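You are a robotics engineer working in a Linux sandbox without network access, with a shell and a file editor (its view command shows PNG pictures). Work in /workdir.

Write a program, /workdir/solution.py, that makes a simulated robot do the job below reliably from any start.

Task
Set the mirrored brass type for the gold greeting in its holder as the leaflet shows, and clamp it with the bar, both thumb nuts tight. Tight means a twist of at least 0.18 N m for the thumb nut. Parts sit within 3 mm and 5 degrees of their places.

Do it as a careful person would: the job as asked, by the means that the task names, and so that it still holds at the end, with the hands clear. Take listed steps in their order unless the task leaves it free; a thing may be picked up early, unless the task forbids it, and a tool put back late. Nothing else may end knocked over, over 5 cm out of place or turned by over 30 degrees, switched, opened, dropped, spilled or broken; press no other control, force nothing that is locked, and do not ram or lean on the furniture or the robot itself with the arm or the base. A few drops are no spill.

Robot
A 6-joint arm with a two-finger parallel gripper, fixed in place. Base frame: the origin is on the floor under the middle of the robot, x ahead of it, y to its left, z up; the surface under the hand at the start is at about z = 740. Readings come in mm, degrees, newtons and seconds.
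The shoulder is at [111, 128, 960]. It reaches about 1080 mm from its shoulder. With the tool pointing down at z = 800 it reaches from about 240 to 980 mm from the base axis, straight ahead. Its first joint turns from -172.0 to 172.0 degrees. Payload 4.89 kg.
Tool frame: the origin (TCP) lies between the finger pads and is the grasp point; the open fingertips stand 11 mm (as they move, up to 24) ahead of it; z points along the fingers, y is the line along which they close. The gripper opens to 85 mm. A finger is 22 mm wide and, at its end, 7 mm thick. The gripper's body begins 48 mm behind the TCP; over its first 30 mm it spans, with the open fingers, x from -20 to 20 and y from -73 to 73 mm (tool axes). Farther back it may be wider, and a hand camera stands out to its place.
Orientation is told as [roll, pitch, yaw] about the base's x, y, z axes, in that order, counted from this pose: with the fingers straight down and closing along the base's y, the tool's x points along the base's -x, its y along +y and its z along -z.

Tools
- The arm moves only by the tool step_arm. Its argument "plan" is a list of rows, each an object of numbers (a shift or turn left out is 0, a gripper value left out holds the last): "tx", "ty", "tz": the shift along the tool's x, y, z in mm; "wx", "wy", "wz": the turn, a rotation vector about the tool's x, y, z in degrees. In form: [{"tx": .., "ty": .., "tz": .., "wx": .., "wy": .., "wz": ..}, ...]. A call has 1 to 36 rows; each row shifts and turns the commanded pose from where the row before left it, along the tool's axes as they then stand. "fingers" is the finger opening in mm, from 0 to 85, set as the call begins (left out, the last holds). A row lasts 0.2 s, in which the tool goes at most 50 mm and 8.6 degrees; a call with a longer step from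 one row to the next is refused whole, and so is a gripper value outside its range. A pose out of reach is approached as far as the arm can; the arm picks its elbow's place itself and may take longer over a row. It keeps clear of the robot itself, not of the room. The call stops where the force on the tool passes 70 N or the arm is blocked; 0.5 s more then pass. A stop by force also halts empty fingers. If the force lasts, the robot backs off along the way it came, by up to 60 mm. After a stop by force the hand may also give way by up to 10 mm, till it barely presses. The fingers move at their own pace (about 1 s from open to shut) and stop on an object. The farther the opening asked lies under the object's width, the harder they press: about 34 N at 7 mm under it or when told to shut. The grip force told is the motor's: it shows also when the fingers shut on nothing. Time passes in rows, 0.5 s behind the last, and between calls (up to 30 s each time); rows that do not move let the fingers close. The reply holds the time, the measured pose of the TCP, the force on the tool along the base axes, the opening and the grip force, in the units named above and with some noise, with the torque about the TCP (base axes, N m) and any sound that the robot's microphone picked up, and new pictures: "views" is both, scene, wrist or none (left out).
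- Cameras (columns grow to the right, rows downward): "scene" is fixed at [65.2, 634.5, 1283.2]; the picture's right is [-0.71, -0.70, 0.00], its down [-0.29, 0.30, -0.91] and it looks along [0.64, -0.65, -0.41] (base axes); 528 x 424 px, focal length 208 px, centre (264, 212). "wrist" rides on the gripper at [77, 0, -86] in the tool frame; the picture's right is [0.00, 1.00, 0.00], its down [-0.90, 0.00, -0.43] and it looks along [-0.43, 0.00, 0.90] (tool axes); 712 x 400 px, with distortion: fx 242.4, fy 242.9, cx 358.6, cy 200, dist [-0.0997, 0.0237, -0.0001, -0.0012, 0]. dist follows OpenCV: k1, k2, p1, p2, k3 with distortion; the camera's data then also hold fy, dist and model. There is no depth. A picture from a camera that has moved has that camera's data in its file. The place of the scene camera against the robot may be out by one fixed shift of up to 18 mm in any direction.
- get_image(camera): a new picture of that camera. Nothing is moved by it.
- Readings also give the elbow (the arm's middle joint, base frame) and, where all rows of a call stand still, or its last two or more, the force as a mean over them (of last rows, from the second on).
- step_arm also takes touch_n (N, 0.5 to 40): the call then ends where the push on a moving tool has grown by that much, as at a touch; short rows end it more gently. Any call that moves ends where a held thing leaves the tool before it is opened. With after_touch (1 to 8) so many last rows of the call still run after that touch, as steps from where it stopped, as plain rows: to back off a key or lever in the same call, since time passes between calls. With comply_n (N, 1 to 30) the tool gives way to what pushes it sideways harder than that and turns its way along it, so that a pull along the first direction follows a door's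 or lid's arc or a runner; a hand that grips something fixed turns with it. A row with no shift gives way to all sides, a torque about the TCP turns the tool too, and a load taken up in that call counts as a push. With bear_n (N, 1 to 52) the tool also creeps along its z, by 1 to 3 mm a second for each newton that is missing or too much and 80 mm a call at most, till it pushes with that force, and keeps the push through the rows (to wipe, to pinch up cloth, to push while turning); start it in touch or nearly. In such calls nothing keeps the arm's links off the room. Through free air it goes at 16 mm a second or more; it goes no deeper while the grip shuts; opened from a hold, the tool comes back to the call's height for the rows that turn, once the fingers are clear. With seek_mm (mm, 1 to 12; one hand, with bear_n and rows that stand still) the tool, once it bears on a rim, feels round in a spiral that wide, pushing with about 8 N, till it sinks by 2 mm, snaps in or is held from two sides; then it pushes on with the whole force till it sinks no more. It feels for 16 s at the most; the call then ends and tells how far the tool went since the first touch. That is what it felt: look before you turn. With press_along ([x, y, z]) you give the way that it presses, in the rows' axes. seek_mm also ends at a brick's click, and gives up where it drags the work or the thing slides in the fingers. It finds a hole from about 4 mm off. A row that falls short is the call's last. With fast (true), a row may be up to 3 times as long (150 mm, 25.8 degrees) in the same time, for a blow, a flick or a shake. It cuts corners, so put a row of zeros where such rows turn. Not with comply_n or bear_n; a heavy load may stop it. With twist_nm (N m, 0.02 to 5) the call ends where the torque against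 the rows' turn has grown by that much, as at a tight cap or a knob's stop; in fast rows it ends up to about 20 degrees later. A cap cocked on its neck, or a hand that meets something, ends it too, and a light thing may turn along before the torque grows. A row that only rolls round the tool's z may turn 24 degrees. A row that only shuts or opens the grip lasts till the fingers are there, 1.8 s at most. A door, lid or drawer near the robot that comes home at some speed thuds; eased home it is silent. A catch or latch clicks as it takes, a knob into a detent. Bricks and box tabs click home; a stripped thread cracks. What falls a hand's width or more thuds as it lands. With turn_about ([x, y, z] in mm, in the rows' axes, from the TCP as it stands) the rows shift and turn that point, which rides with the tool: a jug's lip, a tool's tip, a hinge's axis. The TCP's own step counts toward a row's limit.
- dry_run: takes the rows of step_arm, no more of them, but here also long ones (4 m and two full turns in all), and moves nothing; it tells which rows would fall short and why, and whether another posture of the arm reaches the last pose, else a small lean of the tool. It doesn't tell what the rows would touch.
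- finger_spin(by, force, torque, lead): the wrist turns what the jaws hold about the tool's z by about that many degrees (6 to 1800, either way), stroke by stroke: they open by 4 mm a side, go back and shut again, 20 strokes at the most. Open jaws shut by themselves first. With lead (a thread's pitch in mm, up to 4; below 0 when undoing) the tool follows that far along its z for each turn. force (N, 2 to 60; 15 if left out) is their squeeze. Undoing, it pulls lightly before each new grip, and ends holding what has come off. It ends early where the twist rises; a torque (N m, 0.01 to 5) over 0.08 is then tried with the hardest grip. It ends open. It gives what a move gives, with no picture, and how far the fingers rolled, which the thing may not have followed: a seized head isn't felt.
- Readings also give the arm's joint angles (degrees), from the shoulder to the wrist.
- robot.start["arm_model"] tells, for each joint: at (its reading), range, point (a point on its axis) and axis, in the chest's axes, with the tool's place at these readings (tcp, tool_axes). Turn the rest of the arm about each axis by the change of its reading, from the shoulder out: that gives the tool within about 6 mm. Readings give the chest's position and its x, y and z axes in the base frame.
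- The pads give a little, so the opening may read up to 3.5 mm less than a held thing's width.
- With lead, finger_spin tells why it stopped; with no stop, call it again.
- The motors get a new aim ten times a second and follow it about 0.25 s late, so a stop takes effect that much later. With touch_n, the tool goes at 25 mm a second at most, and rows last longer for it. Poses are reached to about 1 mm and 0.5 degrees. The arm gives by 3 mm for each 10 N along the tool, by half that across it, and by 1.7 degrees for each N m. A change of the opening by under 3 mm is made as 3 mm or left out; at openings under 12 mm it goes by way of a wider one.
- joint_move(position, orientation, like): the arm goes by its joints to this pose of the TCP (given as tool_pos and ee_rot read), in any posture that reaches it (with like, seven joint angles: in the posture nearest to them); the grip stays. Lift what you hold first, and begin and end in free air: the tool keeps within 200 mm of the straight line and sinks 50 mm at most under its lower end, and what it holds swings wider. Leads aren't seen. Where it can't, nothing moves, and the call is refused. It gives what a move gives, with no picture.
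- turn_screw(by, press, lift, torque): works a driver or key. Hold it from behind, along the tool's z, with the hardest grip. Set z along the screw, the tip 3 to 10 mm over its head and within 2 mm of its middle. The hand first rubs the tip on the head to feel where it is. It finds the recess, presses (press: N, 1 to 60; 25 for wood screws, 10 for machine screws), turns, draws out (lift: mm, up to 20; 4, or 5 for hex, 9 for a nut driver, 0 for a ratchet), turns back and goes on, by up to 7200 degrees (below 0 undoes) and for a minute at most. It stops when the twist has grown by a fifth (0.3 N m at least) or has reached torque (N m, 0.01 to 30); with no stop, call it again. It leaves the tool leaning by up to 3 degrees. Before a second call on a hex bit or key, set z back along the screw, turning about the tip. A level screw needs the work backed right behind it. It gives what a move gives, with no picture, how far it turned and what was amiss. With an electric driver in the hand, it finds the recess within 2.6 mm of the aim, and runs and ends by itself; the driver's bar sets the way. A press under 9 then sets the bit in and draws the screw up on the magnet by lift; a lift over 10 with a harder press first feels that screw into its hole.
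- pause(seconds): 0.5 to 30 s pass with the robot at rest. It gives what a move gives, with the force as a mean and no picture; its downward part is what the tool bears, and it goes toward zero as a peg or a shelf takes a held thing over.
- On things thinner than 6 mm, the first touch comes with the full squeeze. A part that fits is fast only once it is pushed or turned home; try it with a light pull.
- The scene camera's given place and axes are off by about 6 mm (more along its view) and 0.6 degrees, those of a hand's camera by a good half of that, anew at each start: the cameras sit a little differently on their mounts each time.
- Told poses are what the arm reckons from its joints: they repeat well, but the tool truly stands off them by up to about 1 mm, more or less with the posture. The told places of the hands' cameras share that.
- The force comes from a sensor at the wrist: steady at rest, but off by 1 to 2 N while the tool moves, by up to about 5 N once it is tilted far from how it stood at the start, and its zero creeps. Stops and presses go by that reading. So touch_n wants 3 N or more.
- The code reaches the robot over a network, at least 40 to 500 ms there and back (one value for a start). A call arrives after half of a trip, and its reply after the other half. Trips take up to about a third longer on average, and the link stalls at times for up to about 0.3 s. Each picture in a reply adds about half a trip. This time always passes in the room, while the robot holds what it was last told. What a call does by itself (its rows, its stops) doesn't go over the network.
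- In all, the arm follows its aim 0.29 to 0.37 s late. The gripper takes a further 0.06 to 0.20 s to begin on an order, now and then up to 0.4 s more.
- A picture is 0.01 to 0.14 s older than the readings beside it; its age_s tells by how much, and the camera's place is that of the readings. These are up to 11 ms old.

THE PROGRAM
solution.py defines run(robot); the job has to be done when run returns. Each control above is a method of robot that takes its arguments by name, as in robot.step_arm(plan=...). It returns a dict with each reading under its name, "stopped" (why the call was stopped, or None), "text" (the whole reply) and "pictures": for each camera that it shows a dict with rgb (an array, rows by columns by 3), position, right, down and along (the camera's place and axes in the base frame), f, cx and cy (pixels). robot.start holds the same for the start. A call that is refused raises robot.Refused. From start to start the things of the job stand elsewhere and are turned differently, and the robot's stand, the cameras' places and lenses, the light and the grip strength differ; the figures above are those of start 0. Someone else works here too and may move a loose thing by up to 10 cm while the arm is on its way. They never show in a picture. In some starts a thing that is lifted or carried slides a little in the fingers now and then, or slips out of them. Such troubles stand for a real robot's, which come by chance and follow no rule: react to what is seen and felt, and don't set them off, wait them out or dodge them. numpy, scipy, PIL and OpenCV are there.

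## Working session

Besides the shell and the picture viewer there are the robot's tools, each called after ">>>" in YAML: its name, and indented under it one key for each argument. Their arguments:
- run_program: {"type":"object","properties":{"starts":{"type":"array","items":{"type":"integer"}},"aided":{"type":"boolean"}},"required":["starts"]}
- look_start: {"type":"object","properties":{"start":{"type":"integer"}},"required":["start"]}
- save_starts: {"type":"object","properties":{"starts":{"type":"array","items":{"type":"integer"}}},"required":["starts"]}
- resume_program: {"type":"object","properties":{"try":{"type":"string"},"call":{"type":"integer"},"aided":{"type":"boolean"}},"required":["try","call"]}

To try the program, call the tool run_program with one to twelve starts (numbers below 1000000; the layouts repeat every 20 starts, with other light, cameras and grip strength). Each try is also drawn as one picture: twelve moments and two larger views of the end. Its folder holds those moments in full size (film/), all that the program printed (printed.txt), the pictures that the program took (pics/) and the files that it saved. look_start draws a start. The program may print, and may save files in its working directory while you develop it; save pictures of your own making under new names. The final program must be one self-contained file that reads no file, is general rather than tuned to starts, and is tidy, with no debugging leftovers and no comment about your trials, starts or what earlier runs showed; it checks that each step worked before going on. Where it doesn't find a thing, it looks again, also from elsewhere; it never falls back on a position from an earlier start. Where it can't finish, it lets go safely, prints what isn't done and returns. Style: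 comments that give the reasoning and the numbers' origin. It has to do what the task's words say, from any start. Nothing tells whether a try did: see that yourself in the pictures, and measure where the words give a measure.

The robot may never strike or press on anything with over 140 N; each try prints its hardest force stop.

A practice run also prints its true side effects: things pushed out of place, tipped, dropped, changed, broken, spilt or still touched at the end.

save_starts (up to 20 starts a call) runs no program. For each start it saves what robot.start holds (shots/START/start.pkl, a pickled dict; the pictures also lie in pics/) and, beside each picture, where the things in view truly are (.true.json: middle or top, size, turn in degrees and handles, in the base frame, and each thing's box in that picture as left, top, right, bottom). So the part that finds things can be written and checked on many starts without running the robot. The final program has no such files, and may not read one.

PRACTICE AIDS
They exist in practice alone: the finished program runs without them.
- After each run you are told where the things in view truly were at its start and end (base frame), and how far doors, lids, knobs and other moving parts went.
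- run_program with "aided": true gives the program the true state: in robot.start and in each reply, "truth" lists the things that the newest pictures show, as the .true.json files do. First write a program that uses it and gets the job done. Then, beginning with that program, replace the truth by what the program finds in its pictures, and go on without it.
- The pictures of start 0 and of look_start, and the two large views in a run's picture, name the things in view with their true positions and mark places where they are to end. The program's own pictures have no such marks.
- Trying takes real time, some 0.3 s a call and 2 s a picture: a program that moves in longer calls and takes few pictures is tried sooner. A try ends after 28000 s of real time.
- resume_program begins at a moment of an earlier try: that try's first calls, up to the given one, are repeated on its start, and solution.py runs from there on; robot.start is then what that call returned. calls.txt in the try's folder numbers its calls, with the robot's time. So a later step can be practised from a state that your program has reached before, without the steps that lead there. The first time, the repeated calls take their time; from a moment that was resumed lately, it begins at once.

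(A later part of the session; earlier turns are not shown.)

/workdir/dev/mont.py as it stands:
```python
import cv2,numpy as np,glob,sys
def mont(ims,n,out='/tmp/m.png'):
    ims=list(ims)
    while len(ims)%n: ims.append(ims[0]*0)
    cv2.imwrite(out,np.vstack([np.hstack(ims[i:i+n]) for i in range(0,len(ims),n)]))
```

```bash
cd /workdir; ls; ls dev runs; cat dev/p1_parts.py dev/p2_arm.py
```

```text
dev
pics
runs
shots
solution.py
start0
dev:
GL.pkl
base.py
cal7.pkl
dims.py
dims2.py
ex1.py
ex2.py
ex3.py
ex4.py
ex5.py
ex6.py
ex7.py
gly.py
gly2.py
gly3.py
holder7.pkl
lib.py
load.py
mont.py
p1_parts.py
p2_arm.py
p3_view.py
p4_fit.py
p5_find.py
r.py
sv.py
t1.py
x6.npy

runs:
002_start1
003_start7
004_start7
005_start7
006_start6
007_start7
008_start7
009_start20
009_start21
009_start22
009_start23
009_start24
009_start25
009_start26
009_start27
009_start28
009_start29
009_start30
009_start31
"""Set the mirrored brass type for WITH LOVE in its holder and clamp it.

The leaflet's steps: star and W, then I, T, H in the upper row; L and O, then V, E, heart
in the lower row, each row filled from the right; the bar over the studs; two thumb nuts.

Everything is found with the wrist camera: roughly by colour and outline, then exactly by
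fitting the edges of a model. Lengths are in mm and angles in degrees; a pose is a 4 x 4
matrix in the base frame. A part's own origin is the middle of its underside.
"""
import copy
import functools

import cv2
import numpy as np
from scipy.spatial.transform import Rotation

# ---------------------------------------------------------------------------------------
# The parts. Sizes were measured in close pictures with a calibrated camera.
# ---------------------------------------------------------------------------------------
BENCH = 740.0                       # height of the bench top, from the robot's description

WIDTH = {'star': 25, 'heart': 30, 'W': 36, 'V': 27, 'T': 26, 'O': 29, 'L': 21, 'K': 32,
         'I': 15, 'H': 28, 'E': 23, 'A': 31}            # in the order of the tray's pockets
FOOT, HEAD = 40.0, 28.0             # a block's length at its foot and at its head
SHOULDER, NECK, FACE = 8.0, 30.0, 32.0                  # tops of foot, head and raised glyph
ROWS = ((1, ('star', 'W', 'I', 'T', 'H')), (-1, ('L', 'O', 'V', 'E', 'heart')))
TWO_WAY = ('I', 'H', 'O')           # glyphs that look the same after half a turn

TRAY, TRAY_TOP, POCKET_FLOOR = 250.0, 12.0, 7.0
POCKET = {name: (90.0 - 60 * (i % 4), 82.0 * (i // 4 - 1)) for i, name in enumerate(WIDTH)}

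PLATE = (250.0, 104.0, 12.0)        # the holder's plate; the holder is the same end for end
CHANNEL_END, CHANNEL_SIDE, DIVIDER = 65.8, 42.7, 1.5    # inner faces of its walls
END_WALL_TOP, SIDE_WALL_TOP, DIVIDER_TOP = 19.0, 20.0, 17.0
STUD_X, STUD_TOP, COLLAR_TOP = 105.0, 40.0, 20.0

REST_BOARD = (150.0, 250.0, 9.0)    # the board on which bar and nuts are laid out
BAR = (232.0, 15.0, 10.0)
NUT_RADIUS, NUT_HEIGHT = 13.0, 12.0
PITCH = 1.0                         # the studs are 6 mm thick: M6


class GiveUp(Exception):
    """The job cannot be carried on; the text says why."""


# ---------------------------------------------------------------------------------------
# Poses
# ---------------------------------------------------------------------------------------
UP = np.array([0.0, 0.0, 1.0])


def spin(vector):
    """Rotation matrix of a rotation vector in degrees."""
    return cv2.Rodrigues(np.radians(np.asarray(vector, float)))[0]


def spin_vector(matrix):
    return Rotation.from_matrix(matrix).as_rotvec(degrees=True)


def frame(position=(0, 0, 0), turn=(0, 0, 0)):
    """Pose from a position and a rotation matrix or vector."""
    pose = np.eye(4)
    pose[:3, :3] = turn if np.ndim(turn) == 2 else spin(turn)
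    pose[:3, 3] = position
    return pose


def flat(x, y, z, yaw=0.0):
    return frame((x, y, z), (0, 0, yaw))


def shifted(pose, shift):
    """The pose moved along the base axes."""
    return frame(pose[:3, 3] + shift, pose[:3, :3])


def carry(pose, points):
    return np.asarray(points, float) @ pose[:3, :3].T + pose[:3, 3]


def local(pose, points):
    return (np.asarray(points, float) - pose[:3, 3]) @ pose[:3, :3]


def between(a, b):
    """Pose b in the axes of pose a."""
    return np.linalg.inv(a) @ b


def apart(a, b):
    """Level distance between two poses."""
    return float(np.linalg.norm(a[:2, 3] - b[:2, 3]))


def yaw_of(pose):
    return float(np.degrees(np.arctan2(pose[1, 0], pose[0, 0])))


def tilt_of(pose):
    return float(np.degrees(np.arccos(np.clip(pose[2, 2], -1, 1))))


def wrap(angle):
    return (angle + 180.0) % 360.0 - 180.0


def unit(vector):
    return vector / (np.linalg.norm(vector, axis=-1, keepdims=True) + 1e-12)


def swing(start, end):
    """The shortest rotation vector that turns one unit vector into another."""
    axis = np.cross(start, end)
    return unit(axis) * np.degrees(np.arctan2(np.linalg.norm(axis), start @ end))


def box(x, y, z):
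    """A box as its (low, high) corners; a single number is a size centred on the origin."""
    return np.array([sorted(s) if np.ndim(s) else (-s / 2, s / 2) for s in (x, y, z)], float).T


def box_distance(points, pose, corners):
    """Distance of points from a box, below zero inside it."""
    p = local(pose, points)
    out = np.maximum(corners[0] - p, p - corners[1])
    return np.linalg.norm(np.maximum(out, 0), axis=-1) + np.minimum(out.max(axis=-1), 0)


# ---------------------------------------------------------------------------------------
# The arm
# ---------------------------------------------------------------------------------------
FINGERS_DOWN = np.diag([-1.0, 1.0, -1.0])               # tool axes at roll = pitch = yaw = 0
CAMERA_AT = np.array([77.0, 0.0, -86.0])                # in the tool frame


def tip_ahead(gap):
    """How far the fingertips stand ahead of the TCP: 11 mm open, 24.3 mm nearly shut.

    In between they ride on the arc of a 57 mm link."""
    return 24.4 - 57.0 * (1 - np.sqrt(1 - ((gap / 2 - 6.0) / 57.0) ** 2))


def hand_boxes(gap):
    """The room that the hand takes up, as boxes in the tool frame."""
    tip, boxes = tip_ahead(gap), []
    for s in (1, -1):
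        boxes.append(box(22, (s * gap / 2, s * (gap / 2 + 7.5)), (tip - 38, tip)))
        boxes.append(box(24, (s * gap / 2, s * (gap / 2 + 14)), (tip - 38, tip - 20)))
        boxes.append(box(38, (s * max(gap / 2 - 12, 0), s * (gap / 2 + 26)), (-48, tip - 38)))
    boxes.append(box(76, 146, (-150, -48)))
    return boxes


def tool_pose(position, yaw, lean=(0, 0, 0)):
    """Fingers down, turned by yaw, then leant by a level rotation vector."""
    return frame(position, spin(lean) @ spin((0, 0, yaw)) @ FINGERS_DOWN)


def yaw_and_lean(tool):
    lean = swing(UP, -tool[:3, 2])
    return yaw_of(spin(-lean) @ tool[:3, :3] @ FINGERS_DOWN), lean


class Arm:
    """Moves to absolute poses by relative rows, and knows what the joints can reach."""

    STEP_MM, STEP_DEG, MAX_ROWS = 45.0, 8.0, 36         # a little inside step_arm's limits

    def __init__(self, robot):
        self.robot = robot
        self.model = robot.start['arm_model']
        self.chest = frame(robot.start['chest position'], np.array(robot.start['chest axes']).T)
        self.mount = np.zeros(6)    # how the wrist camera truly sits against its told place
        self.read(robot.start)
        self.forget_aim()

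    def read(self, reply):
        self.reply = reply
        turn = Rotation.from_euler('xyz', reply['ee_rot'], degrees=True).as_matrix()
        self.pose = frame(reply['tool_pos'], turn @ FINGERS_DOWN)
        self.gap = reply['finger_gap']
        self.force = np.array(reply['force'], float)
        self.joints = np.array(reply['joint angles'], float)

    # Rows add to the commanded pose, which is not told, and the tool lands about 0.3 mm and
    # 0.2 degrees off it. A small Kalman filter over the landings keeps track of that pose.
    def forget_aim(self):
        self.aim = self.pose.copy()
        self.doubt = np.diag([1.0, 1.0, 1.0, 0.1, 0.1, 0.1])

    def update_aim(self, before, landed_freely):
        spread = np.eye(6)
        spread[:3, 3:] = np.radians(np.cross(np.eye(3), self.aim[:3, 3] - before[:3, 3])).T
        self.doubt = spread @ self.doubt @ spread.T + np.diag([3e-3] * 3 + [1e-5] * 3)
        if landed_freely:
            miss = np.r_[self.pose[:3, 3] - self.aim[:3, 3],
                         spin_vector(self.pose[:3, :3] @ self.aim[:3, :3].T)]
            if np.linalg.norm(miss[:3]) > 6 or np.linalg.norm(miss[3:]) > 2:
                return self.forget_aim()
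            scatter = np.diag([0.1, 0.1, 0.2, 0.04, 0.04, 0.06])
            gain = self.doubt @ np.linalg.inv(self.doubt + scatter)
            step = gain @ miss
            self.aim = frame(self.aim[:3, 3] + step[:3], spin(step[3:]) @ self.aim[:3, :3])
            self.doubt = (np.eye(6) - gain) @ self.doubt

    def forward(self, joints):
        """Tool pose at these joint angles, and its change per degree of each joint."""
        total, axes, points = self.chest, [], []
        for angle, at, point, axis in zip(joints, self.model['at'], self.model['point'],
                                          self.model['axis']):
            axes.append(total[:3, :3] @ axis)
            points.append(carry(total, point))
            turn = spin(np.multiply(axis, angle - at))
            total = total @ frame(point - turn @ point, turn)
        tool = total @ frame(self.model['tcp'], np.array(self.model['tool_axes']).T)
        return tool, np.vstack([np.radians(np.cross(axes, tool[:3, 3] - points)).T,
                                np.transpose(axes)])

    def solve(self, tool, start=None):
        """Joint angles for a tool pose in the present posture, or None if out of reach."""
        joints = np.array(self.joints if start is None else start)
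        now, _ = self.forward(joints)
        swivel = wrap(np.degrees(np.arctan2(tool[1, 3], tool[0, 3] - 60)
                                 - np.arctan2(now[1, 3], now[0, 3] - 60)))
        joints[0] += swivel
        joints[3] = max(joints[3], 40)          # start from a bent elbow, off the singularity
        joints[6] += wrap(swivel - yaw_and_lean(tool)[0] + yaw_and_lean(now)[0])
        weight = np.array([1, 1, 1, 5, 5, 5.0])
        for _ in range(15):
            now, slope = self.forward(joints)
            miss = weight * np.r_[tool[:3, 3] - now[:3, 3], spin_vector(tool[:3, :3] @ now[:3, :3].T)]
            if np.linalg.norm(miss) < 0.5:
                break
            slope = weight[:, None] * slope
            step = slope.T @ np.linalg.solve(slope @ slope.T + 0.02 * np.eye(6), miss)
            joints += step * min(1.0, 25 / np.abs(step).max())
        else:
            return None
        joints[6] = wrap(joints[6])
        # The model is good to 6 mm, which near full stretch is some 15 degrees of the elbow.
        margin = np.array([3, 3, 0, 18, 3, 3, 5.0])
        low, high = np.transpose(self.model['range'])
        if np.any(joints < low + margin - 1e-6) or np.any(joints > high - margin + 1e-6):
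            return None
        return joints

    def line(self, start, end, step_mm, turns=0):
        """Poses along a straight line; turns adds whole turns to the short way round."""
        (yaw0, lean0), (yaw1, lean1) = yaw_and_lean(start), yaw_and_lean(end)
        turn = wrap(yaw1 - yaw0) + 360 * turns
        shift = end[:3, 3] - start[:3, 3]
        count = int(np.ceil(max(np.linalg.norm(shift) / step_mm, 0.01,
                                (abs(turn) + np.linalg.norm(lean1 - lean0)) / self.STEP_DEG)))
        return [tool_pose(start[:3, 3] + shift * s, yaw0 + turn * s, lean0 + (lean1 - lean0) * s)
                for s in np.arange(1, count + 1) / count]

    def run(self, poses, look=False, free=True, **options):
        """Go through the poses, one row each. Returns why the arm stopped, or None."""
        for first in range(0, len(poses), self.MAX_ROWS):
            part, before, rows = poses[first:first + self.MAX_ROWS], self.aim, []
            for a, b in zip([before] + part, part):
                step = between(a, b)
                values = np.round(np.r_[step[:3, 3], spin_vector(step[:3, :3])], 5)
                rows.append(dict(zip(('tx', 'ty', 'tz', 'wx', 'wy', 'wz'), map(float, values))))
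            last = first + self.MAX_ROWS >= len(poses)
            self.read(self.robot.step_arm(plan=rows, views='wrist' if look and last else 'none',
                                          **options))
            stopped = self.reply['stopped']
            if stopped and 'touch_n' in options and 'as much as was asked' in stopped:
                # The command then lies on the rows' line, as far along as the tool got.
                nearest = min(part, key=lambda p: np.linalg.norm(p[:3, 3] - self.pose[:3, 3]))
                way = unit(part[-1][:3, 3] - before[:3, 3])
                self.aim = shifted(nearest, way * (way @ (self.pose[:3, 3] - nearest[:3, 3])))
                self.doubt[:3, :3] += 0.5 * np.outer(way, way)
            elif stopped:
                self.forget_aim()
            else:
                self.aim = part[-1]
                self.update_aim(before, free and last)
            if stopped:
                return stopped
        return None

    def move(self, *targets, step_mm=STEP_MM, look=False, **options):
        """Straight lines through the targets, turning the way that the last joint allows."""
        poses, here, joints = [], self.aim, self.joints
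        for target in targets:
            there = self.solve(target, joints)
            turns = 0
            if there is not None:
                needed = (there[0] - joints[0]) - (there[6] - joints[6])
                turns = round((needed - wrap(yaw_and_lean(target)[0] - yaw_and_lean(here)[0])) / 360)
                joints = there
            # A still row keeps the lagging arm from cutting the corner or blurring the picture.
            poses += self.line(here, target, step_mm, turns) + [target]
            here = target
        return self.run(poses, look, **options)

    def feel(self, target, newtons, step_mm=2.0, **options):
        """Creep to the target; True if something was touched on the way."""
        return self.run(self.line(self.aim, target, step_mm), free=False, touch_n=newtons,
                        **options) is not None

    def set_fingers(self, gap, look=False, free=False):
        """Open or shut on the spot and wait for it: the full stroke takes 1 s, 0.4 s late."""
        rows = 3 + int(abs(gap - self.gap) / 17)
        return self.run([self.aim] * rows, look, free, fingers=float(gap))

    def view(self):
        """The wrist picture of the last reply, or a new one."""
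        if 'wrist' not in (self.reply.get('pictures') or {}):
            self.run([self.aim], look=True, free=False)
        return View(self.reply['pictures']['wrist'], self.pose, self.gap).mounted(self.mount)
```

```bash
cd /workdir; cat dev/p3_view.py dev/p4_fit.py
```

```text
# ---------------------------------------------------------------------------------------
# Pictures and edge fitting
# ---------------------------------------------------------------------------------------
class View:
    """A picture with its camera, and with the hand that hides a part of it."""

    def __init__(self, picture, tool=None, gap=85.0):
        self.image = cv2.GaussianBlur(np.asarray(picture['rgb'], np.float32), (0, 0), 0.6)
        left, _, right = np.linalg.svd([picture['right'], picture['down'], picture['along']])
        self.told = self.camera = frame(picture['position'], (left @ right).T)
        self.focal = np.array([picture['f'], picture.get('fy', picture['f'])], float)
        self.centre = np.array([picture['cx'], picture['cy']], float)
        self.lens = np.array(picture.get('dist', np.zeros(5)), float)
        self.tool = tool
        self.hand = [] if tool is None else [(tool, b + [[-1.5], [1.5]]) for b in hand_boxes(gap)]

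    def mounted(self, mount):
        view = copy.copy(self)
        view.camera = self.told @ frame(mount[:3], mount[3:])
        return view

    @property
    def eye(self):
        return self.camera[:3, 3]

    def project(self, points):
        p = local(self.camera, points)
        depth = np.maximum(p[..., 2], 1.0)
        x, y = np.clip(p[..., 0] / depth, -4, 4), np.clip(p[..., 1] / depth, -4, 4)
        k1, k2, p1, p2, k3 = self.lens
        r = x * x + y * y
        gain = 1 + r * (k1 + r * (k2 + r * k3))
        return np.stack([x * gain + 2 * p1 * x * y + p2 * (r + 2 * x * x),
                         y * gain + 2 * p2 * x * y + p1 * (r + 2 * y * y)], -1) * self.focal + self.centre

    def on_level(self, pixels, z):
        """Where the rays of these pixels meet the height z."""
        pixels = np.asarray(pixels, float)
        matrix = np.array([[self.focal[0], 0, self.centre[0]], [0, self.focal[1], self.centre[1]], [0, 0, 1]])
        ideal = cv2.undistortPointsIter(pixels.reshape(-1, 1, 2), matrix, self.lens, None, None,
                                        (cv2.TERM_CRITERIA_COUNT, 20, 0)).reshape(-1, 2)
        rays = np.c_[ideal, np.ones(len(ideal))] @ self.camera[:3, :3].T
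        points = self.eye + rays * ((z - self.eye[2]) / np.minimum(rays[:, 2:], -0.05))
        return points.reshape(pixels.shape[:-1] + (3,))

    def sees(self, points, solids=(), border=3):
        """Which points are in the picture and not behind the hand or a (pose, box) solid."""
        pixels = self.project(points)
        size = np.array(self.image.shape[1::-1])
        seen = np.all((pixels >= border) & (pixels < size - 1 - border), axis=-1)
        seen &= local(self.camera, points)[..., 2] > 20
        for pose, corners in [*self.hand, *solids]:
            p = local(pose, points)
            way = local(pose, self.eye) - p + 1e-9
            near, far = (corners[0] + 0.3 - p) / way, (corners[1] - 0.3 - p) / way
            enter, leave = np.minimum(near, far).max(axis=-1), np.maximum(near, far).min(axis=-1)
            seen &= ~((leave > enter) & (leave > 0) & (enter < 1))
        return seen

    def sample(self, pixels, image=None):
        pixels = pixels.astype(np.float32)
        return cv2.remap(self.image if image is None else image, pixels[..., 0], pixels[..., 1],
                         cv2.INTER_LINEAR)


# How a colour changes from outside an edge to inside it, as weights of red, green and blue.
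PALER, DARKER, BRASSIER, ANY = (0.6, 0.2, 0.6), (-0.6, -0.6, -0.5), (0.6, 0.2, -0.8), (0, 0, 0)


class Shape:
    """A rigid thing: points along its edges, and boxes for the room that it takes up."""

    def __init__(self, *boxes):
        self.boxes = list(boxes)
        self.rows = np.zeros((0, 16))

    def edge(self, a, b, face, other, colour, crease=False, spacing=2.5):
        """An edge between two faces. It counts where it is part of the outline as seen;
        a crease counts whenever its first face is seen."""
        a, b = np.asarray(a, float), np.asarray(b, float)
        count = max(1, round(np.linalg.norm(b - a) / spacing))
        points = a + (b - a) * (np.arange(count)[:, None] + 0.5) / count
        rest = np.r_[unit(b - a), face, other, colour, crease]
        self.rows = np.vstack([self.rows, np.c_[points, np.tile(rest, (count, 1))]])

    def prism(self, outline, low, high, colour, rim=None, base=True, spacing=2.5):
        """An upright prism on an anticlockwise outline; rim is the colour of a marked top."""
        corners = np.c_[outline, np.zeros(len(outline))]
        normals = unit(np.cross(np.roll(corners, -1, 0) - corners, UP))
        for a, b, normal, before in zip(corners, np.roll(corners, -1, 0), normals, np.roll(normals, 1, 0)):
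            self.edge(a + UP * high, b + UP * high, UP, normal, rim or colour, rim is not None, spacing)
            if high > low:
                self.edge(a + UP * low, a + UP * high, before, normal, colour, False, spacing)
                if base:
                    self.edge(a + UP * low, b + UP * low, -UP, normal, colour, False, spacing)
        return self

    def solids(self, pose):
        return [(pose, corners) for corners in self.boxes]


def rectangle(x, y):
    return np.array([(1, -1), (1, 1), (-1, 1), (-1, -1)]) * (x / 2, y / 2)


def circle(radius, count, centre=(0, 0)):
    angle = np.arange(count) * 2 * np.pi / count
    return np.c_[np.cos(angle), np.sin(angle)] * radius + centre


GLYPH_SCALE = 16                    # pixels per mm of the drawn glyphs


@functools.cache
def glyph_picture(name):
    """The glyph as it stands on its block, mirrored, on a 48 mm square with y running down
    the rows. Letters are 4.1 mm strokes whose middles keep 4.2 mm from the head's edges."""
    a, b = WIDTH[name] / 2 - 4.2, 9.8
    t = np.linspace(0, 2 * np.pi, 121)
    strokes = {
        'W': [[(-a, b), (-6.9, -b), (0, 5.95), (6.9, -b), (a, b)]],
        'V': [[(-a, b), (0, -b), (a, b)]],
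        'T': [[(-a, b), (a, b)], [(0, b), (0, -b)]],
        'O': [np.c_[a * np.cos(t), b * np.sin(t)]],
        'L': [[(a, b), (a, -b), (-a, -b)]],
        'K': [[(a, b), (a, -b)], [(-a, b), (a, -1), (-a, -b)]],
        'I': [[(-a, b), (a, b)], [(-a, -b), (a, -b)], [(0, b), (0, -b)]],
        'H': [[(a, b), (a, -b)], [(-a, b), (-a, -b)], [(-a, 0), (a, 0)]],
        'E': [[(-a, b), (a, b), (a, -b), (-a, -b)], [(a, 0), (-4.35, 0)]],
        'A': [[(-a, -b), (0, b), (a, -b)], [(-7, -3.5), (7, -3.5)]]}
    areas = {
        'star': circle(1, 10)[:, ::-1] * np.tile([[11.05], [4.84]], (5, 1)),
        'heart': np.c_[16 * np.sin(t) ** 3, 2.35 + 13 * np.cos(t) - 5 * np.cos(2 * t)
                       - 2 * np.cos(3 * t) - np.cos(4 * t)] * 13 / 16}

    def pixels(points):
        return np.round((np.array(points) + 24) * GLYPH_SCALE * 16).astype(np.int32)

    picture = np.zeros((48 * GLYPH_SCALE + 1,) * 2, np.uint8)
    if name in areas:
        return cv2.fillPoly(picture, [pixels(areas[name])], 1, cv2.LINE_8, 4)
    return cv2.polylines(picture, [pixels(s) for s in strokes[name]], False, 1, 64, cv2.LINE_8, 4)


@functools.cache
def block_shape(name, body=True):
    width = WIDTH[name]
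    shape = Shape(box(width, FOOT, (0, SHOULDER)), box(width, HEAD, (0, NECK)))
    contours, levels = cv2.findContours(glyph_picture(name), cv2.RETR_CCOMP, cv2.CHAIN_APPROX_NONE)
    for contour, level in zip(contours, levels[0]):
        if (cv2.contourArea(contour, True) > 0) != (level[3] < 0):
            contour = contour[::-1]
        points = cv2.blur(contour[:, 0].astype(float), (1, 7)) / GLYPH_SCALE - 24
        points = np.c_[points, np.full(len(points), FACE)]
        for a, b in zip(points[4:-12:20], points[12:-4:20]):
            shape.edge(a, b, UP, unit(np.cross(b - a, UP)), PALER, True)
    if body:
        shape.prism(rectangle(width, HEAD), SHOULDER, NECK, BRASSIER, rim=DARKER, base=False)
        shape.prism(rectangle(width - 0.3, FOOT - 0.3), 0.15, SHOULDER - 0.15, BRASSIER)
    return shape


@functools.cache
def holder_shape():
    """Its upright faces mirror the bench, so only the rims of its top faces show well. They
    are rounded and appear about 0.35 mm inside and under the sharp corner."""
    length, width, thick = PLATE
    shape = Shape(box(length, width, (0, thick)))
    shape.prism(rectangle(length - 0.7, width - 0.7), thick - 0.35, thick - 0.35, PALER, rim=PALER, spacing=3)
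    for s in (1, -1):
        shape.boxes += [box(144, (s * CHANNEL_SIDE, s * 49.4), (0, SIDE_WALL_TOP)),
                        box((s * CHANNEL_END, s * 72), 2 * CHANNEL_SIDE, (0, END_WALL_TOP)),
                        box((s * (STUD_X - 8), s * (STUD_X + 8)), 16, (0, COLLAR_TOP)),
                        box((s * (STUD_X - 3), s * (STUD_X + 3)), 6, (0, STUD_TOP))]
        top = SIDE_WALL_TOP - 0.2
        shape.edge((-70, s * 49.2, top), (70, s * 49.2, top), UP, (0, s, 0), PALER, spacing=4)
    return shape


@functools.cache
def tray_shape():
    return Shape(box(TRAY, TRAY, (0, TRAY_TOP)))


@functools.cache
def rest_board_shape():
    """Two wooden rests for the bar lie on its -x half, two pegs stand on the other."""
    width, length, thick = REST_BOARD
    shape = Shape(box(width, length, (0, thick)))
    for s in (1, -1):
        shape.boxes += [box((-60, 0), (s * 64, s * 76), (0, thick + 10)),
                        box((42, 48), (s * 37, s * 43), (0, thick + 6))]
    return shape.prism(rectangle(width - 0.5, length - 0.5), thick, thick, PALER, rim=PALER, spacing=4)


@functools.cache
def bar_shape():
    length, width, thick = BAR
    shape = Shape(box(length, width, (0, thick)))
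    return shape.prism(rectangle(length, width), 0, thick, DARKER, spacing=2)


@functools.cache
def nut_shape():
    """Knurled outside, so its outline lies a little inside the full radius."""
    shape = Shape(box(24, 11, (0, NUT_HEIGHT)), box(11, 24, (0, NUT_HEIGHT)), box(18.5, 18.5, (0, NUT_HEIGHT)))
    shape.prism(circle(NUT_RADIUS - 0.15, 40), 0.2, NUT_HEIGHT - 0.2, BRASSIER)
    return shape.prism(circle(3.0, 20)[::-1], NUT_HEIGHT, NUT_HEIGHT, BRASSIER, rim=(0.8, 0.6, 0))


def find_edges(view, shape, pose, reach, solids=()):
    """Look for each visible edge point within reach pixels of where the pose puts it.

    Returns the points found (in the shape's axes), their pixels, the edge normals in the
    picture, and how many points were looked for."""
    points, along, face, other, colour = np.split(shape.rows[:, :15], 5, axis=1)
    to_eye = unit(local(pose, view.eye) - points)
    first, second = np.sum(face * to_eye, 1), np.sum(other * to_eye, 1)
    wanted = np.where(shape.rows[:, 15] > 0, first > 0.2, (first > 0) != (second > 0))
    wanted[wanted] = view.sees(carry(pose, points[wanted]), [*shape.solids(pose), *solids])
    if not wanted.any():
        return np.zeros((0, 3)), np.zeros((0, 2)), np.zeros((0, 2)), 0
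    points, colour = points[wanted], colour[wanted]
    outward = np.where(shape.rows[:, 15:] > 0, other, face + other)[wanted]
    pixels = view.project(carry(pose, points))
    tangent = unit(view.project(carry(pose, points + 0.1 * along[wanted])) - pixels)
    normal = tangent[:, ::-1] * (1, -1)
    normal *= np.sign(np.sum(normal * (view.project(carry(pose, points + 0.1 * outward)) - pixels), 1))[:, None]

    offsets = np.arange(-reach - 1.5, reach + 1.51, 0.25)
    across = pixels[:, None] + offsets[:, None] * normal[:, None]
    profile = sum(view.sample(across + s * tangent[:, None]) for s in (-0.8, 0, 0.8)) / 3
    profile = cv2.GaussianBlur(profile, (7, 1), 1.5)
    change, offsets = profile[:, :-4] - profile[:, 4:], offsets[2:-2]
    strength = np.linalg.norm(change, axis=2)
    peak = np.zeros(strength.shape, bool)
    peak[:, 1:-1] = (strength[:, 1:-1] > strength[:, :-2]) & (strength[:, 1:-1] >= strength[:, 2:])
    peak &= np.einsum('ijk,ik->ij', change, colour) >= 0.1 * strength * colour.any(axis=1)[:, None]
    peak &= strength > 6                # grey levels per pixel: about three times the grain
    best = np.argmax(peak * strength * np.exp(-(offsets / reach) ** 2), axis=1)
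    found = np.flatnonzero(peak[np.arange(len(best)), best])
    left, middle, right = (strength[found, best[found] + i] for i in (-1, 0, 1))
    offset = offsets[best[found]] + 0.125 * (left - right) / (left - 2 * middle + right)
    return points[found], pixels[found] + offset[:, None] * normal[found], normal[found], len(points)


def fit(shape, pose, views, slack, reaches=(4, 2.5, 1.5, 1.5), solids=()):
    """Move the pose till the shape's edges lie on those in the views.

    slack is how far off the pose may be, along and about the shape's own axes; 0 holds that
    part fixed. Returns the pose and the share of the visible edge points that agree with it."""
    slack = np.asarray(slack, float)
    free = np.flatnonzero(slack)
    start, x, share = pose, np.zeros(6), 0.0

    def posed(values):
        return start @ frame(values[:3], values[3:])

    for reach in reaches:
        matches = [find_edges(view, shape, pose, reach, solids) for view in views]
        if sum(len(m[0]) for m in matches) < 12:
            return start, 0.0

        def misses(values):
            return np.concatenate([np.sum((view.project(carry(posed(values), m[0])) - m[1]) * m[2], 1)
                                   for view, m in zip(views, matches)])

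        miss = misses(x)
        slope = np.transpose([(misses(x + 0.01 * np.eye(6)[i]) - miss) / 0.01 for i in free])
        for _ in range(4):
            # Neighbouring points err alike, so each counts as if it were good to 1.5 px only.
            weight = 1 / (1 + (miss / (0.3 * reach)) ** 2) / 1.5 ** 2
            x[free] -= np.linalg.solve(slope.T * weight @ slope + np.diag(slack[free] ** -2),
                                       slope.T * weight @ miss + x[free] / slack[free] ** 2)
            miss = misses(x)
        pose = posed(x)
        share = np.sum(np.abs(miss) < 0.8) / sum(m[3] for m in matches)
    return pose, float(share)
```

```bash
cd /workdir; cat dev/p5_find.py dev/lib.py dev/sv.py dev/t1.py; cat dev/ex7.py
```

```text
# ---------------------------------------------------------------------------------------
# Finding things by colour and outline
# ---------------------------------------------------------------------------------------
def ramp(value, low, high):
    return np.clip((value - low) / (high - low), 0, 1)


def level_grid(centre, half, step):
    """Points of a level square round the centre; x runs along the rows, y down the columns."""
    ticks = np.arange(-round(half / step), round(half / step) + 1) * step
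    x, y = np.meshgrid(ticks, ticks)
    return np.stack([x, y, 0 * x], -1) + centre


def log_colour(pixels):
    """Log of green, of red over green and of blue over green; the 6 tames grain in the dark."""
    red, green, blue = np.moveaxis(np.log(np.maximum(pixels, 0) + 6), -1, 0)
    return np.stack([green, red - green, blue - green], -1)


def bench_colour(view):
    """The bench is the greenest large thing within the arm's reach."""
    points = level_grid((400, 100, BENCH), 800, 16).reshape(-1, 3)
    points = points[view.sees(points) & (np.hypot(points[:, 0], points[:, 1]) < 1000)]
    colours = log_colour(view.sample(view.project(points)[None], cv2.blur(view.image, (3, 3)))[0])
    colours = colours[colours[:, 0] > np.median(colours[:, 0]) - 0.5]
    colours = colours[colours[:, 1] - colours[:, 2] < 0.35]         # leaves out brass and wood
    greenness = -colours[:, 1] - colours[:, 2]
    colour = np.median(colours[greenness >= np.percentile(greenness, 85)], axis=0)
    for _ in range(3):
        colour = np.median(colours[np.linalg.norm(colours[:, 1:] - colour[1:], axis=1) < 0.07], axis=0)
    return colour


class Tones:
    """How much each pixel looks like each material, from 0 to 1.

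    Taken against the bench, log colours hardly depend on the light: grey metal is 0.15 redder
    and 0.08 bluer, the tray 0.45 redder, a glyph 0.25 redder and 0.4 less blue, brass far
    less blue than that, and the bar about 0.5 darker."""

    def __init__(self, view, bench):
        light, red, blue = np.moveaxis(log_colour(view.image) - bench, -1, 0)
        _, soft_red, soft_blue = np.moveaxis(log_colour(cv2.blur(view.image, (3, 3))) - bench, -1, 0)
        self.bench = ramp(np.hypot(soft_red, 0.8 * soft_blue), 0.12, 0.06)
        if np.mean(self.bench > 0.9) > 0.03:
            light = light - np.median(light[self.bench > 0.9])
        self.bench *= ramp(light, -0.9, -0.6)
        self.brown = ramp(soft_red, 0.24, 0.32)
        self.brass = ramp(blue, -0.42, -0.62) * ramp(red, 0.1, 0.2)
        self.grey = (1 - self.bench) * (1 - self.brown) * ramp(soft_blue, -0.25, -0.15) * ramp(light, -0.4, -0.2)
        self.dark = ramp(light, -0.1, -0.35) * ramp(soft_blue, -0.02, 0.05) * (1 - self.brown)
        self.white = self.grey * ramp(light, 0.15, 0.35)
        pale = np.exp(light + np.minimum(blue + 0.5, 0))
        self.glyph = pale * ramp(blue, -0.1, -0.25) * ramp(red - 0.5 * -blue, 0.3, 0.2)


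def top_view(views, images, points):
    """The mean of the images over the points, and where any of the views sees them."""
    total, count = np.zeros(points.shape[:2], np.float32), np.zeros(points.shape[:2], np.float32)
    for view, image in zip(views, images):
        # Steep views are sharper and less misled by the height of things.
        weight = view.sees(points) * unit(view.eye - points)[..., 2] ** 4
        total += weight * view.sample(view.project(points), image.astype(np.float32))
        count += weight
    return total / np.maximum(count, 1e-6), count > 0


def find_rectangle(views, inside, outside, centre, half, size, step=4.0, band=12.0):
    """The level rectangle near the centre that is most 'inside' within and 'outside' round it.

    inside and outside hold an image for each view. Returns its pose and a score up to 1."""
    points = level_grid(centre, half + max(size) / 2, step)
    within, seen = top_view(views, inside, points)
    around, _ = top_view(views, outside, points)
    # What is not seen counts half, so that a partly hidden thing still stands out.
    within, around = (np.where(seen, m, 0.5).astype(np.float32) for m in (within, around))
    offsets = level_grid((0, 0, 0), np.hypot(*size) / 2 + band, step)
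    allowed = np.linalg.norm(points - centre, axis=-1) <= half
    best = (flat(*centre), 0.0)
    for yaw in np.arange(0, 90 if size[0] == size[1] else 180, np.degrees(3 * step / max(size))):
        out = np.max(np.abs(local(flat(0, 0, 0, yaw), offsets)[..., :2]) - np.divide(size, 2), axis=-1)
        kernels = [(out < 0) & (out > -2 * band), (out > 0) & (out < band)]
        score = allowed * np.prod([cv2.filter2D(m, -1, (k / k.sum()).astype(np.float32), borderType=cv2.BORDER_CONSTANT)
                                   for m, k in zip((within, around), kernels)], axis=0)
        index = np.unravel_index(score.argmax(), score.shape)
        if score[index] > best[1]:
            best = (flat(*points[index], yaw), float(score[index]))
    return best


@functools.cache
def glyph_templates():
    """Every glyph at every 5 degrees, round its centroid, at 1 mm a pixel."""
    keys, pictures = [], []
    for name in WIDTH:
        picture = cv2.GaussianBlur(glyph_picture(name).astype(np.float32), (0, 0), 0.9 * GLYPH_SCALE)
        centroid = np.argwhere(glyph_picture(name)).mean(axis=0)[::-1] / GLYPH_SCALE - 24
        for yaw in range(0, 360, 5):
            at = local(flat(0, 0, 0, yaw), level_grid((0, 0, 0), 21, 1))[..., :2] + centroid
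            at = ((at + 24) * GLYPH_SCALE).astype(np.float32)
            pictures.append(cv2.remap(picture, at[..., 0], at[..., 1], cv2.INTER_LINEAR).ravel())
            keys.append((name, flat(0, 0, 0, yaw) @ flat(*-centroid, -FACE)))
    pictures = np.array(pictures)
    return keys, unit(pictures - pictures.mean(axis=1, keepdims=True))


def blobs(view, mask, z, smallest, largest):
    """Patches of the mask whose area on the level z lies between the limits (mm^2):
    each one's centroid on that level, and its pixels."""
    count, labels, stats, centres = cv2.connectedComponentsWithStats(mask.astype(np.uint8))
    for label in range(1, count):
        if stats[label, 4] < 12:
            continue
        a, b, c = view.on_level(centres[label] + [(0, 0), (1, 0), (0, 1)], z)
        if smallest < stats[label, 4] * abs(np.cross(b - a, c - a)[2]) < largest and view.sees(a[None])[0]:
            patch = labels == label
            yield view.on_level(np.argwhere(patch)[:, ::-1], z).mean(axis=0), patch


def find_glyphs(view, tones, z, near=None, radius=np.inf):
    """Blocks that stand face up with their glyph at about the height z, as (name, pose)."""
    peak = cv2.dilate(tones.glyph, np.ones((9, 9), np.uint8))
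    mask = (tones.glyph > 0.6 * peak) & (peak > 0.8)
    keys, templates = glyph_templates()
    found = {}
    for centre, patch in blobs(view, mask, z, 70, 650):
        if near is not None and np.linalg.norm(centre[:2] - near[:2]) > radius:
            continue
        picture = view.sample(view.project(level_grid(centre, 21, 1)), patch.astype(np.float32))
        picture = cv2.GaussianBlur(picture, (0, 0), 0.7).ravel()
        likeness = templates @ unit(picture - picture.mean())
        name, offset = keys[likeness.argmax()]
        if likeness.max() > 0.75:
            pose, share = fit(block_shape(name, False), flat(*centre) @ offset, [view],
                              (6, 6, 8, 0, 0, 5), (2.5, 2, 1.5))
            if share > 0.7 and share * likeness.max() > found.get(name, (0,))[0]:
                found[name] = (share * likeness.max(), pose)
    return {name: pose for name, (_, pose) in found.items()}


import glob as _g,pickle,json,sys,time
for _f in sorted(_g.glob('/workdir/dev/p[0-9]_*.py')): exec(compile(open(_f).read(),_f,'exec'))
np.set_printoptions(precision=2,suppress=True,linewidth=200)
from mont import mont
class Fake:
    def __init__(s,n): s.start=pickle.load(open(f'/workdir/shots/{n}/start.pkl','rb'))
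def pose_of(r): return frame(r['tool_pos'],Rotation.from_euler('xyz',r['ee_rot'],degrees=True).as_matrix()@FINGERS_DOWN)
def view_of(r): return View(r['pictures']['wrist'],pose_of(r),r['finger_gap'])
from lib import *
import glob
def survey(s): return pickle.load(open(glob.glob(f'/workdir/runs/009_start{s}/**/survey.pkl',recursive=True)[0],'rb'))
def truth(rs):
    T={}
    for r in rs:
        for t in r['truth']: T[(t['name'],tuple(t['centre']))]=t
    return list(T.values())
if __name__=='__main__':
  ims=[]
  for s in range(20,32):
    rs=survey(s); T=truth(rs); vs=[view_of(r) for r in rs]
    def col(name,off,z,v):
        t=[t for t in T if t['name']==name]
        if not t: return None
        p=carry(flat(*t[0]['centre'][:2],z,t[0]['yaw']),off)
        return np.median(v.sample(v.project(p+np.random.uniform(-1.5,1.5,(20,3))*[1,1,0])[None])[0],0)
    bench=np.median(vs[1].image[:60].reshape(-1,3),0); bs=[np.median(v.image[:60].reshape(-1,3),0)[1].round() for v in vs]
    o=f'{s} bench {bench.round()} {bs}'
    for nm,a in dict(hold=('type holder',(0,20,0),752,vs[1]),clb=('clamp board',(10,-30,0),749,vs[2]),bar=('clamp bar',(20,0,0),769,vs[2]),tray=('letter o block',(-30,-45,0),752,vs[0]),heart=('brass heart block',(0,2,0),779,vs[0])).items():
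        c=col(*a)
        if c is not None:
            l=np.log(c/bench); o+=f' | {nm} {l[1]:.2f} a{l[0]-l[1]:.2f} b{l[2]-l[1]:.2f}'
    print(o)
    ims.append(rs[2]['pictures']['wrist']['rgb'][40:300,150:570,::-1])
  mont(ims,4)
from sv import *
for s in range(20):
    st=Fake(s).start; vs=[view_of(st),View(st['pictures']['scene'])]
    T=[t for c in('scene','wrist') for t in json.load(open(f'../shots/{s}/pics/000_{c}.true.json'))['things'] if t['name']=='letter h block'][0]
    tray=flat(*T['centre'][:2],752,T['yaw'])@flat(-30,-82,0); o=f'{s}'
    for v in ([vs[0]],[vs[1]],vs):
        t0=time.time(); tn=[Tones(x,bench_colour(x)) for x in v]
        p,sc=find_rectangle(v,[t.brown for t in tn],[t.bench for t in tn],(350,150,752),800,(250,250),8,24)
        o+=f' | {apart(p,tray):4.0f} {sc:.2f}'
    print(o,round(time.time()-t0,2))
for s in range(20,32):
    rs=survey(s); T={t['name']:t for t in truth(rs)}; vs=[view_of(r) for r in rs]; bc=bench_colour(vs[1]); tn=[Tones(v,bc) for v in vs]
    t0=time.time(); g=find_glyphs(vs[0],tn[0],779); o=f'{s} {len(g)} {set(WIDTH)-set(g)} {time.time()-t0:.1f}s'
    c=vs[1].tool[:3,3]*[1,1,0]+[0,0,750]
    for nm,size in (('type holder',(250,104)),('clamp board',(150,250))):
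        p,sc=find_rectangle(vs,[t.grey for t in tn],[t.bench for t in tn],c,500,size)
        t=T.get(nm); o+=f' | {sc:.2f} '+(f"{apart(p,flat(*t['centre'])):.0f} {wrap(2*(yaw_of(p)-t['yaw']))/2:.1f}" if t else '')
    print(o,round(time.time()-t0,2))
def run(robot):
    import pickle
    arm=Arm(robot); out=[]
    T={t['name']:t for t in robot.start['truth']}
    st=T.get('brass heart block') or T.get('letter h block')
    yaw=st['yaw']; k='heart' if 'heart' in st['name'] else 'H'
    tray=flat(*st['centre'][:2],BENCH,yaw)@flat(-POCKET[k][0],-POCKET[k][1],0)
    def look(p,y,lean=(0,0,0)):
        p=np.array(p,float)
        while arm.solve(tool_pose(p,y,lean)) is None and np.hypot(*p[:2])>400: p[:2]*=.98
        s=arm.move(tool_pose(p,y,lean),look=True)
        out.append({k:arm.reply[k] for k in ('pictures','tool_pos','ee_rot','finger_gap','truth')})
        print(p.round(1),(arm.pose[:3,3]-p).round(1),s,np.abs(arm.joints-arm.solve(arm.pose)).max().round(1))
    for u in (0,300,600): look(carry(tray,(u,0,285)),yaw+90)
    pickle.dump(out,open('survey.pkl','wb'))
```

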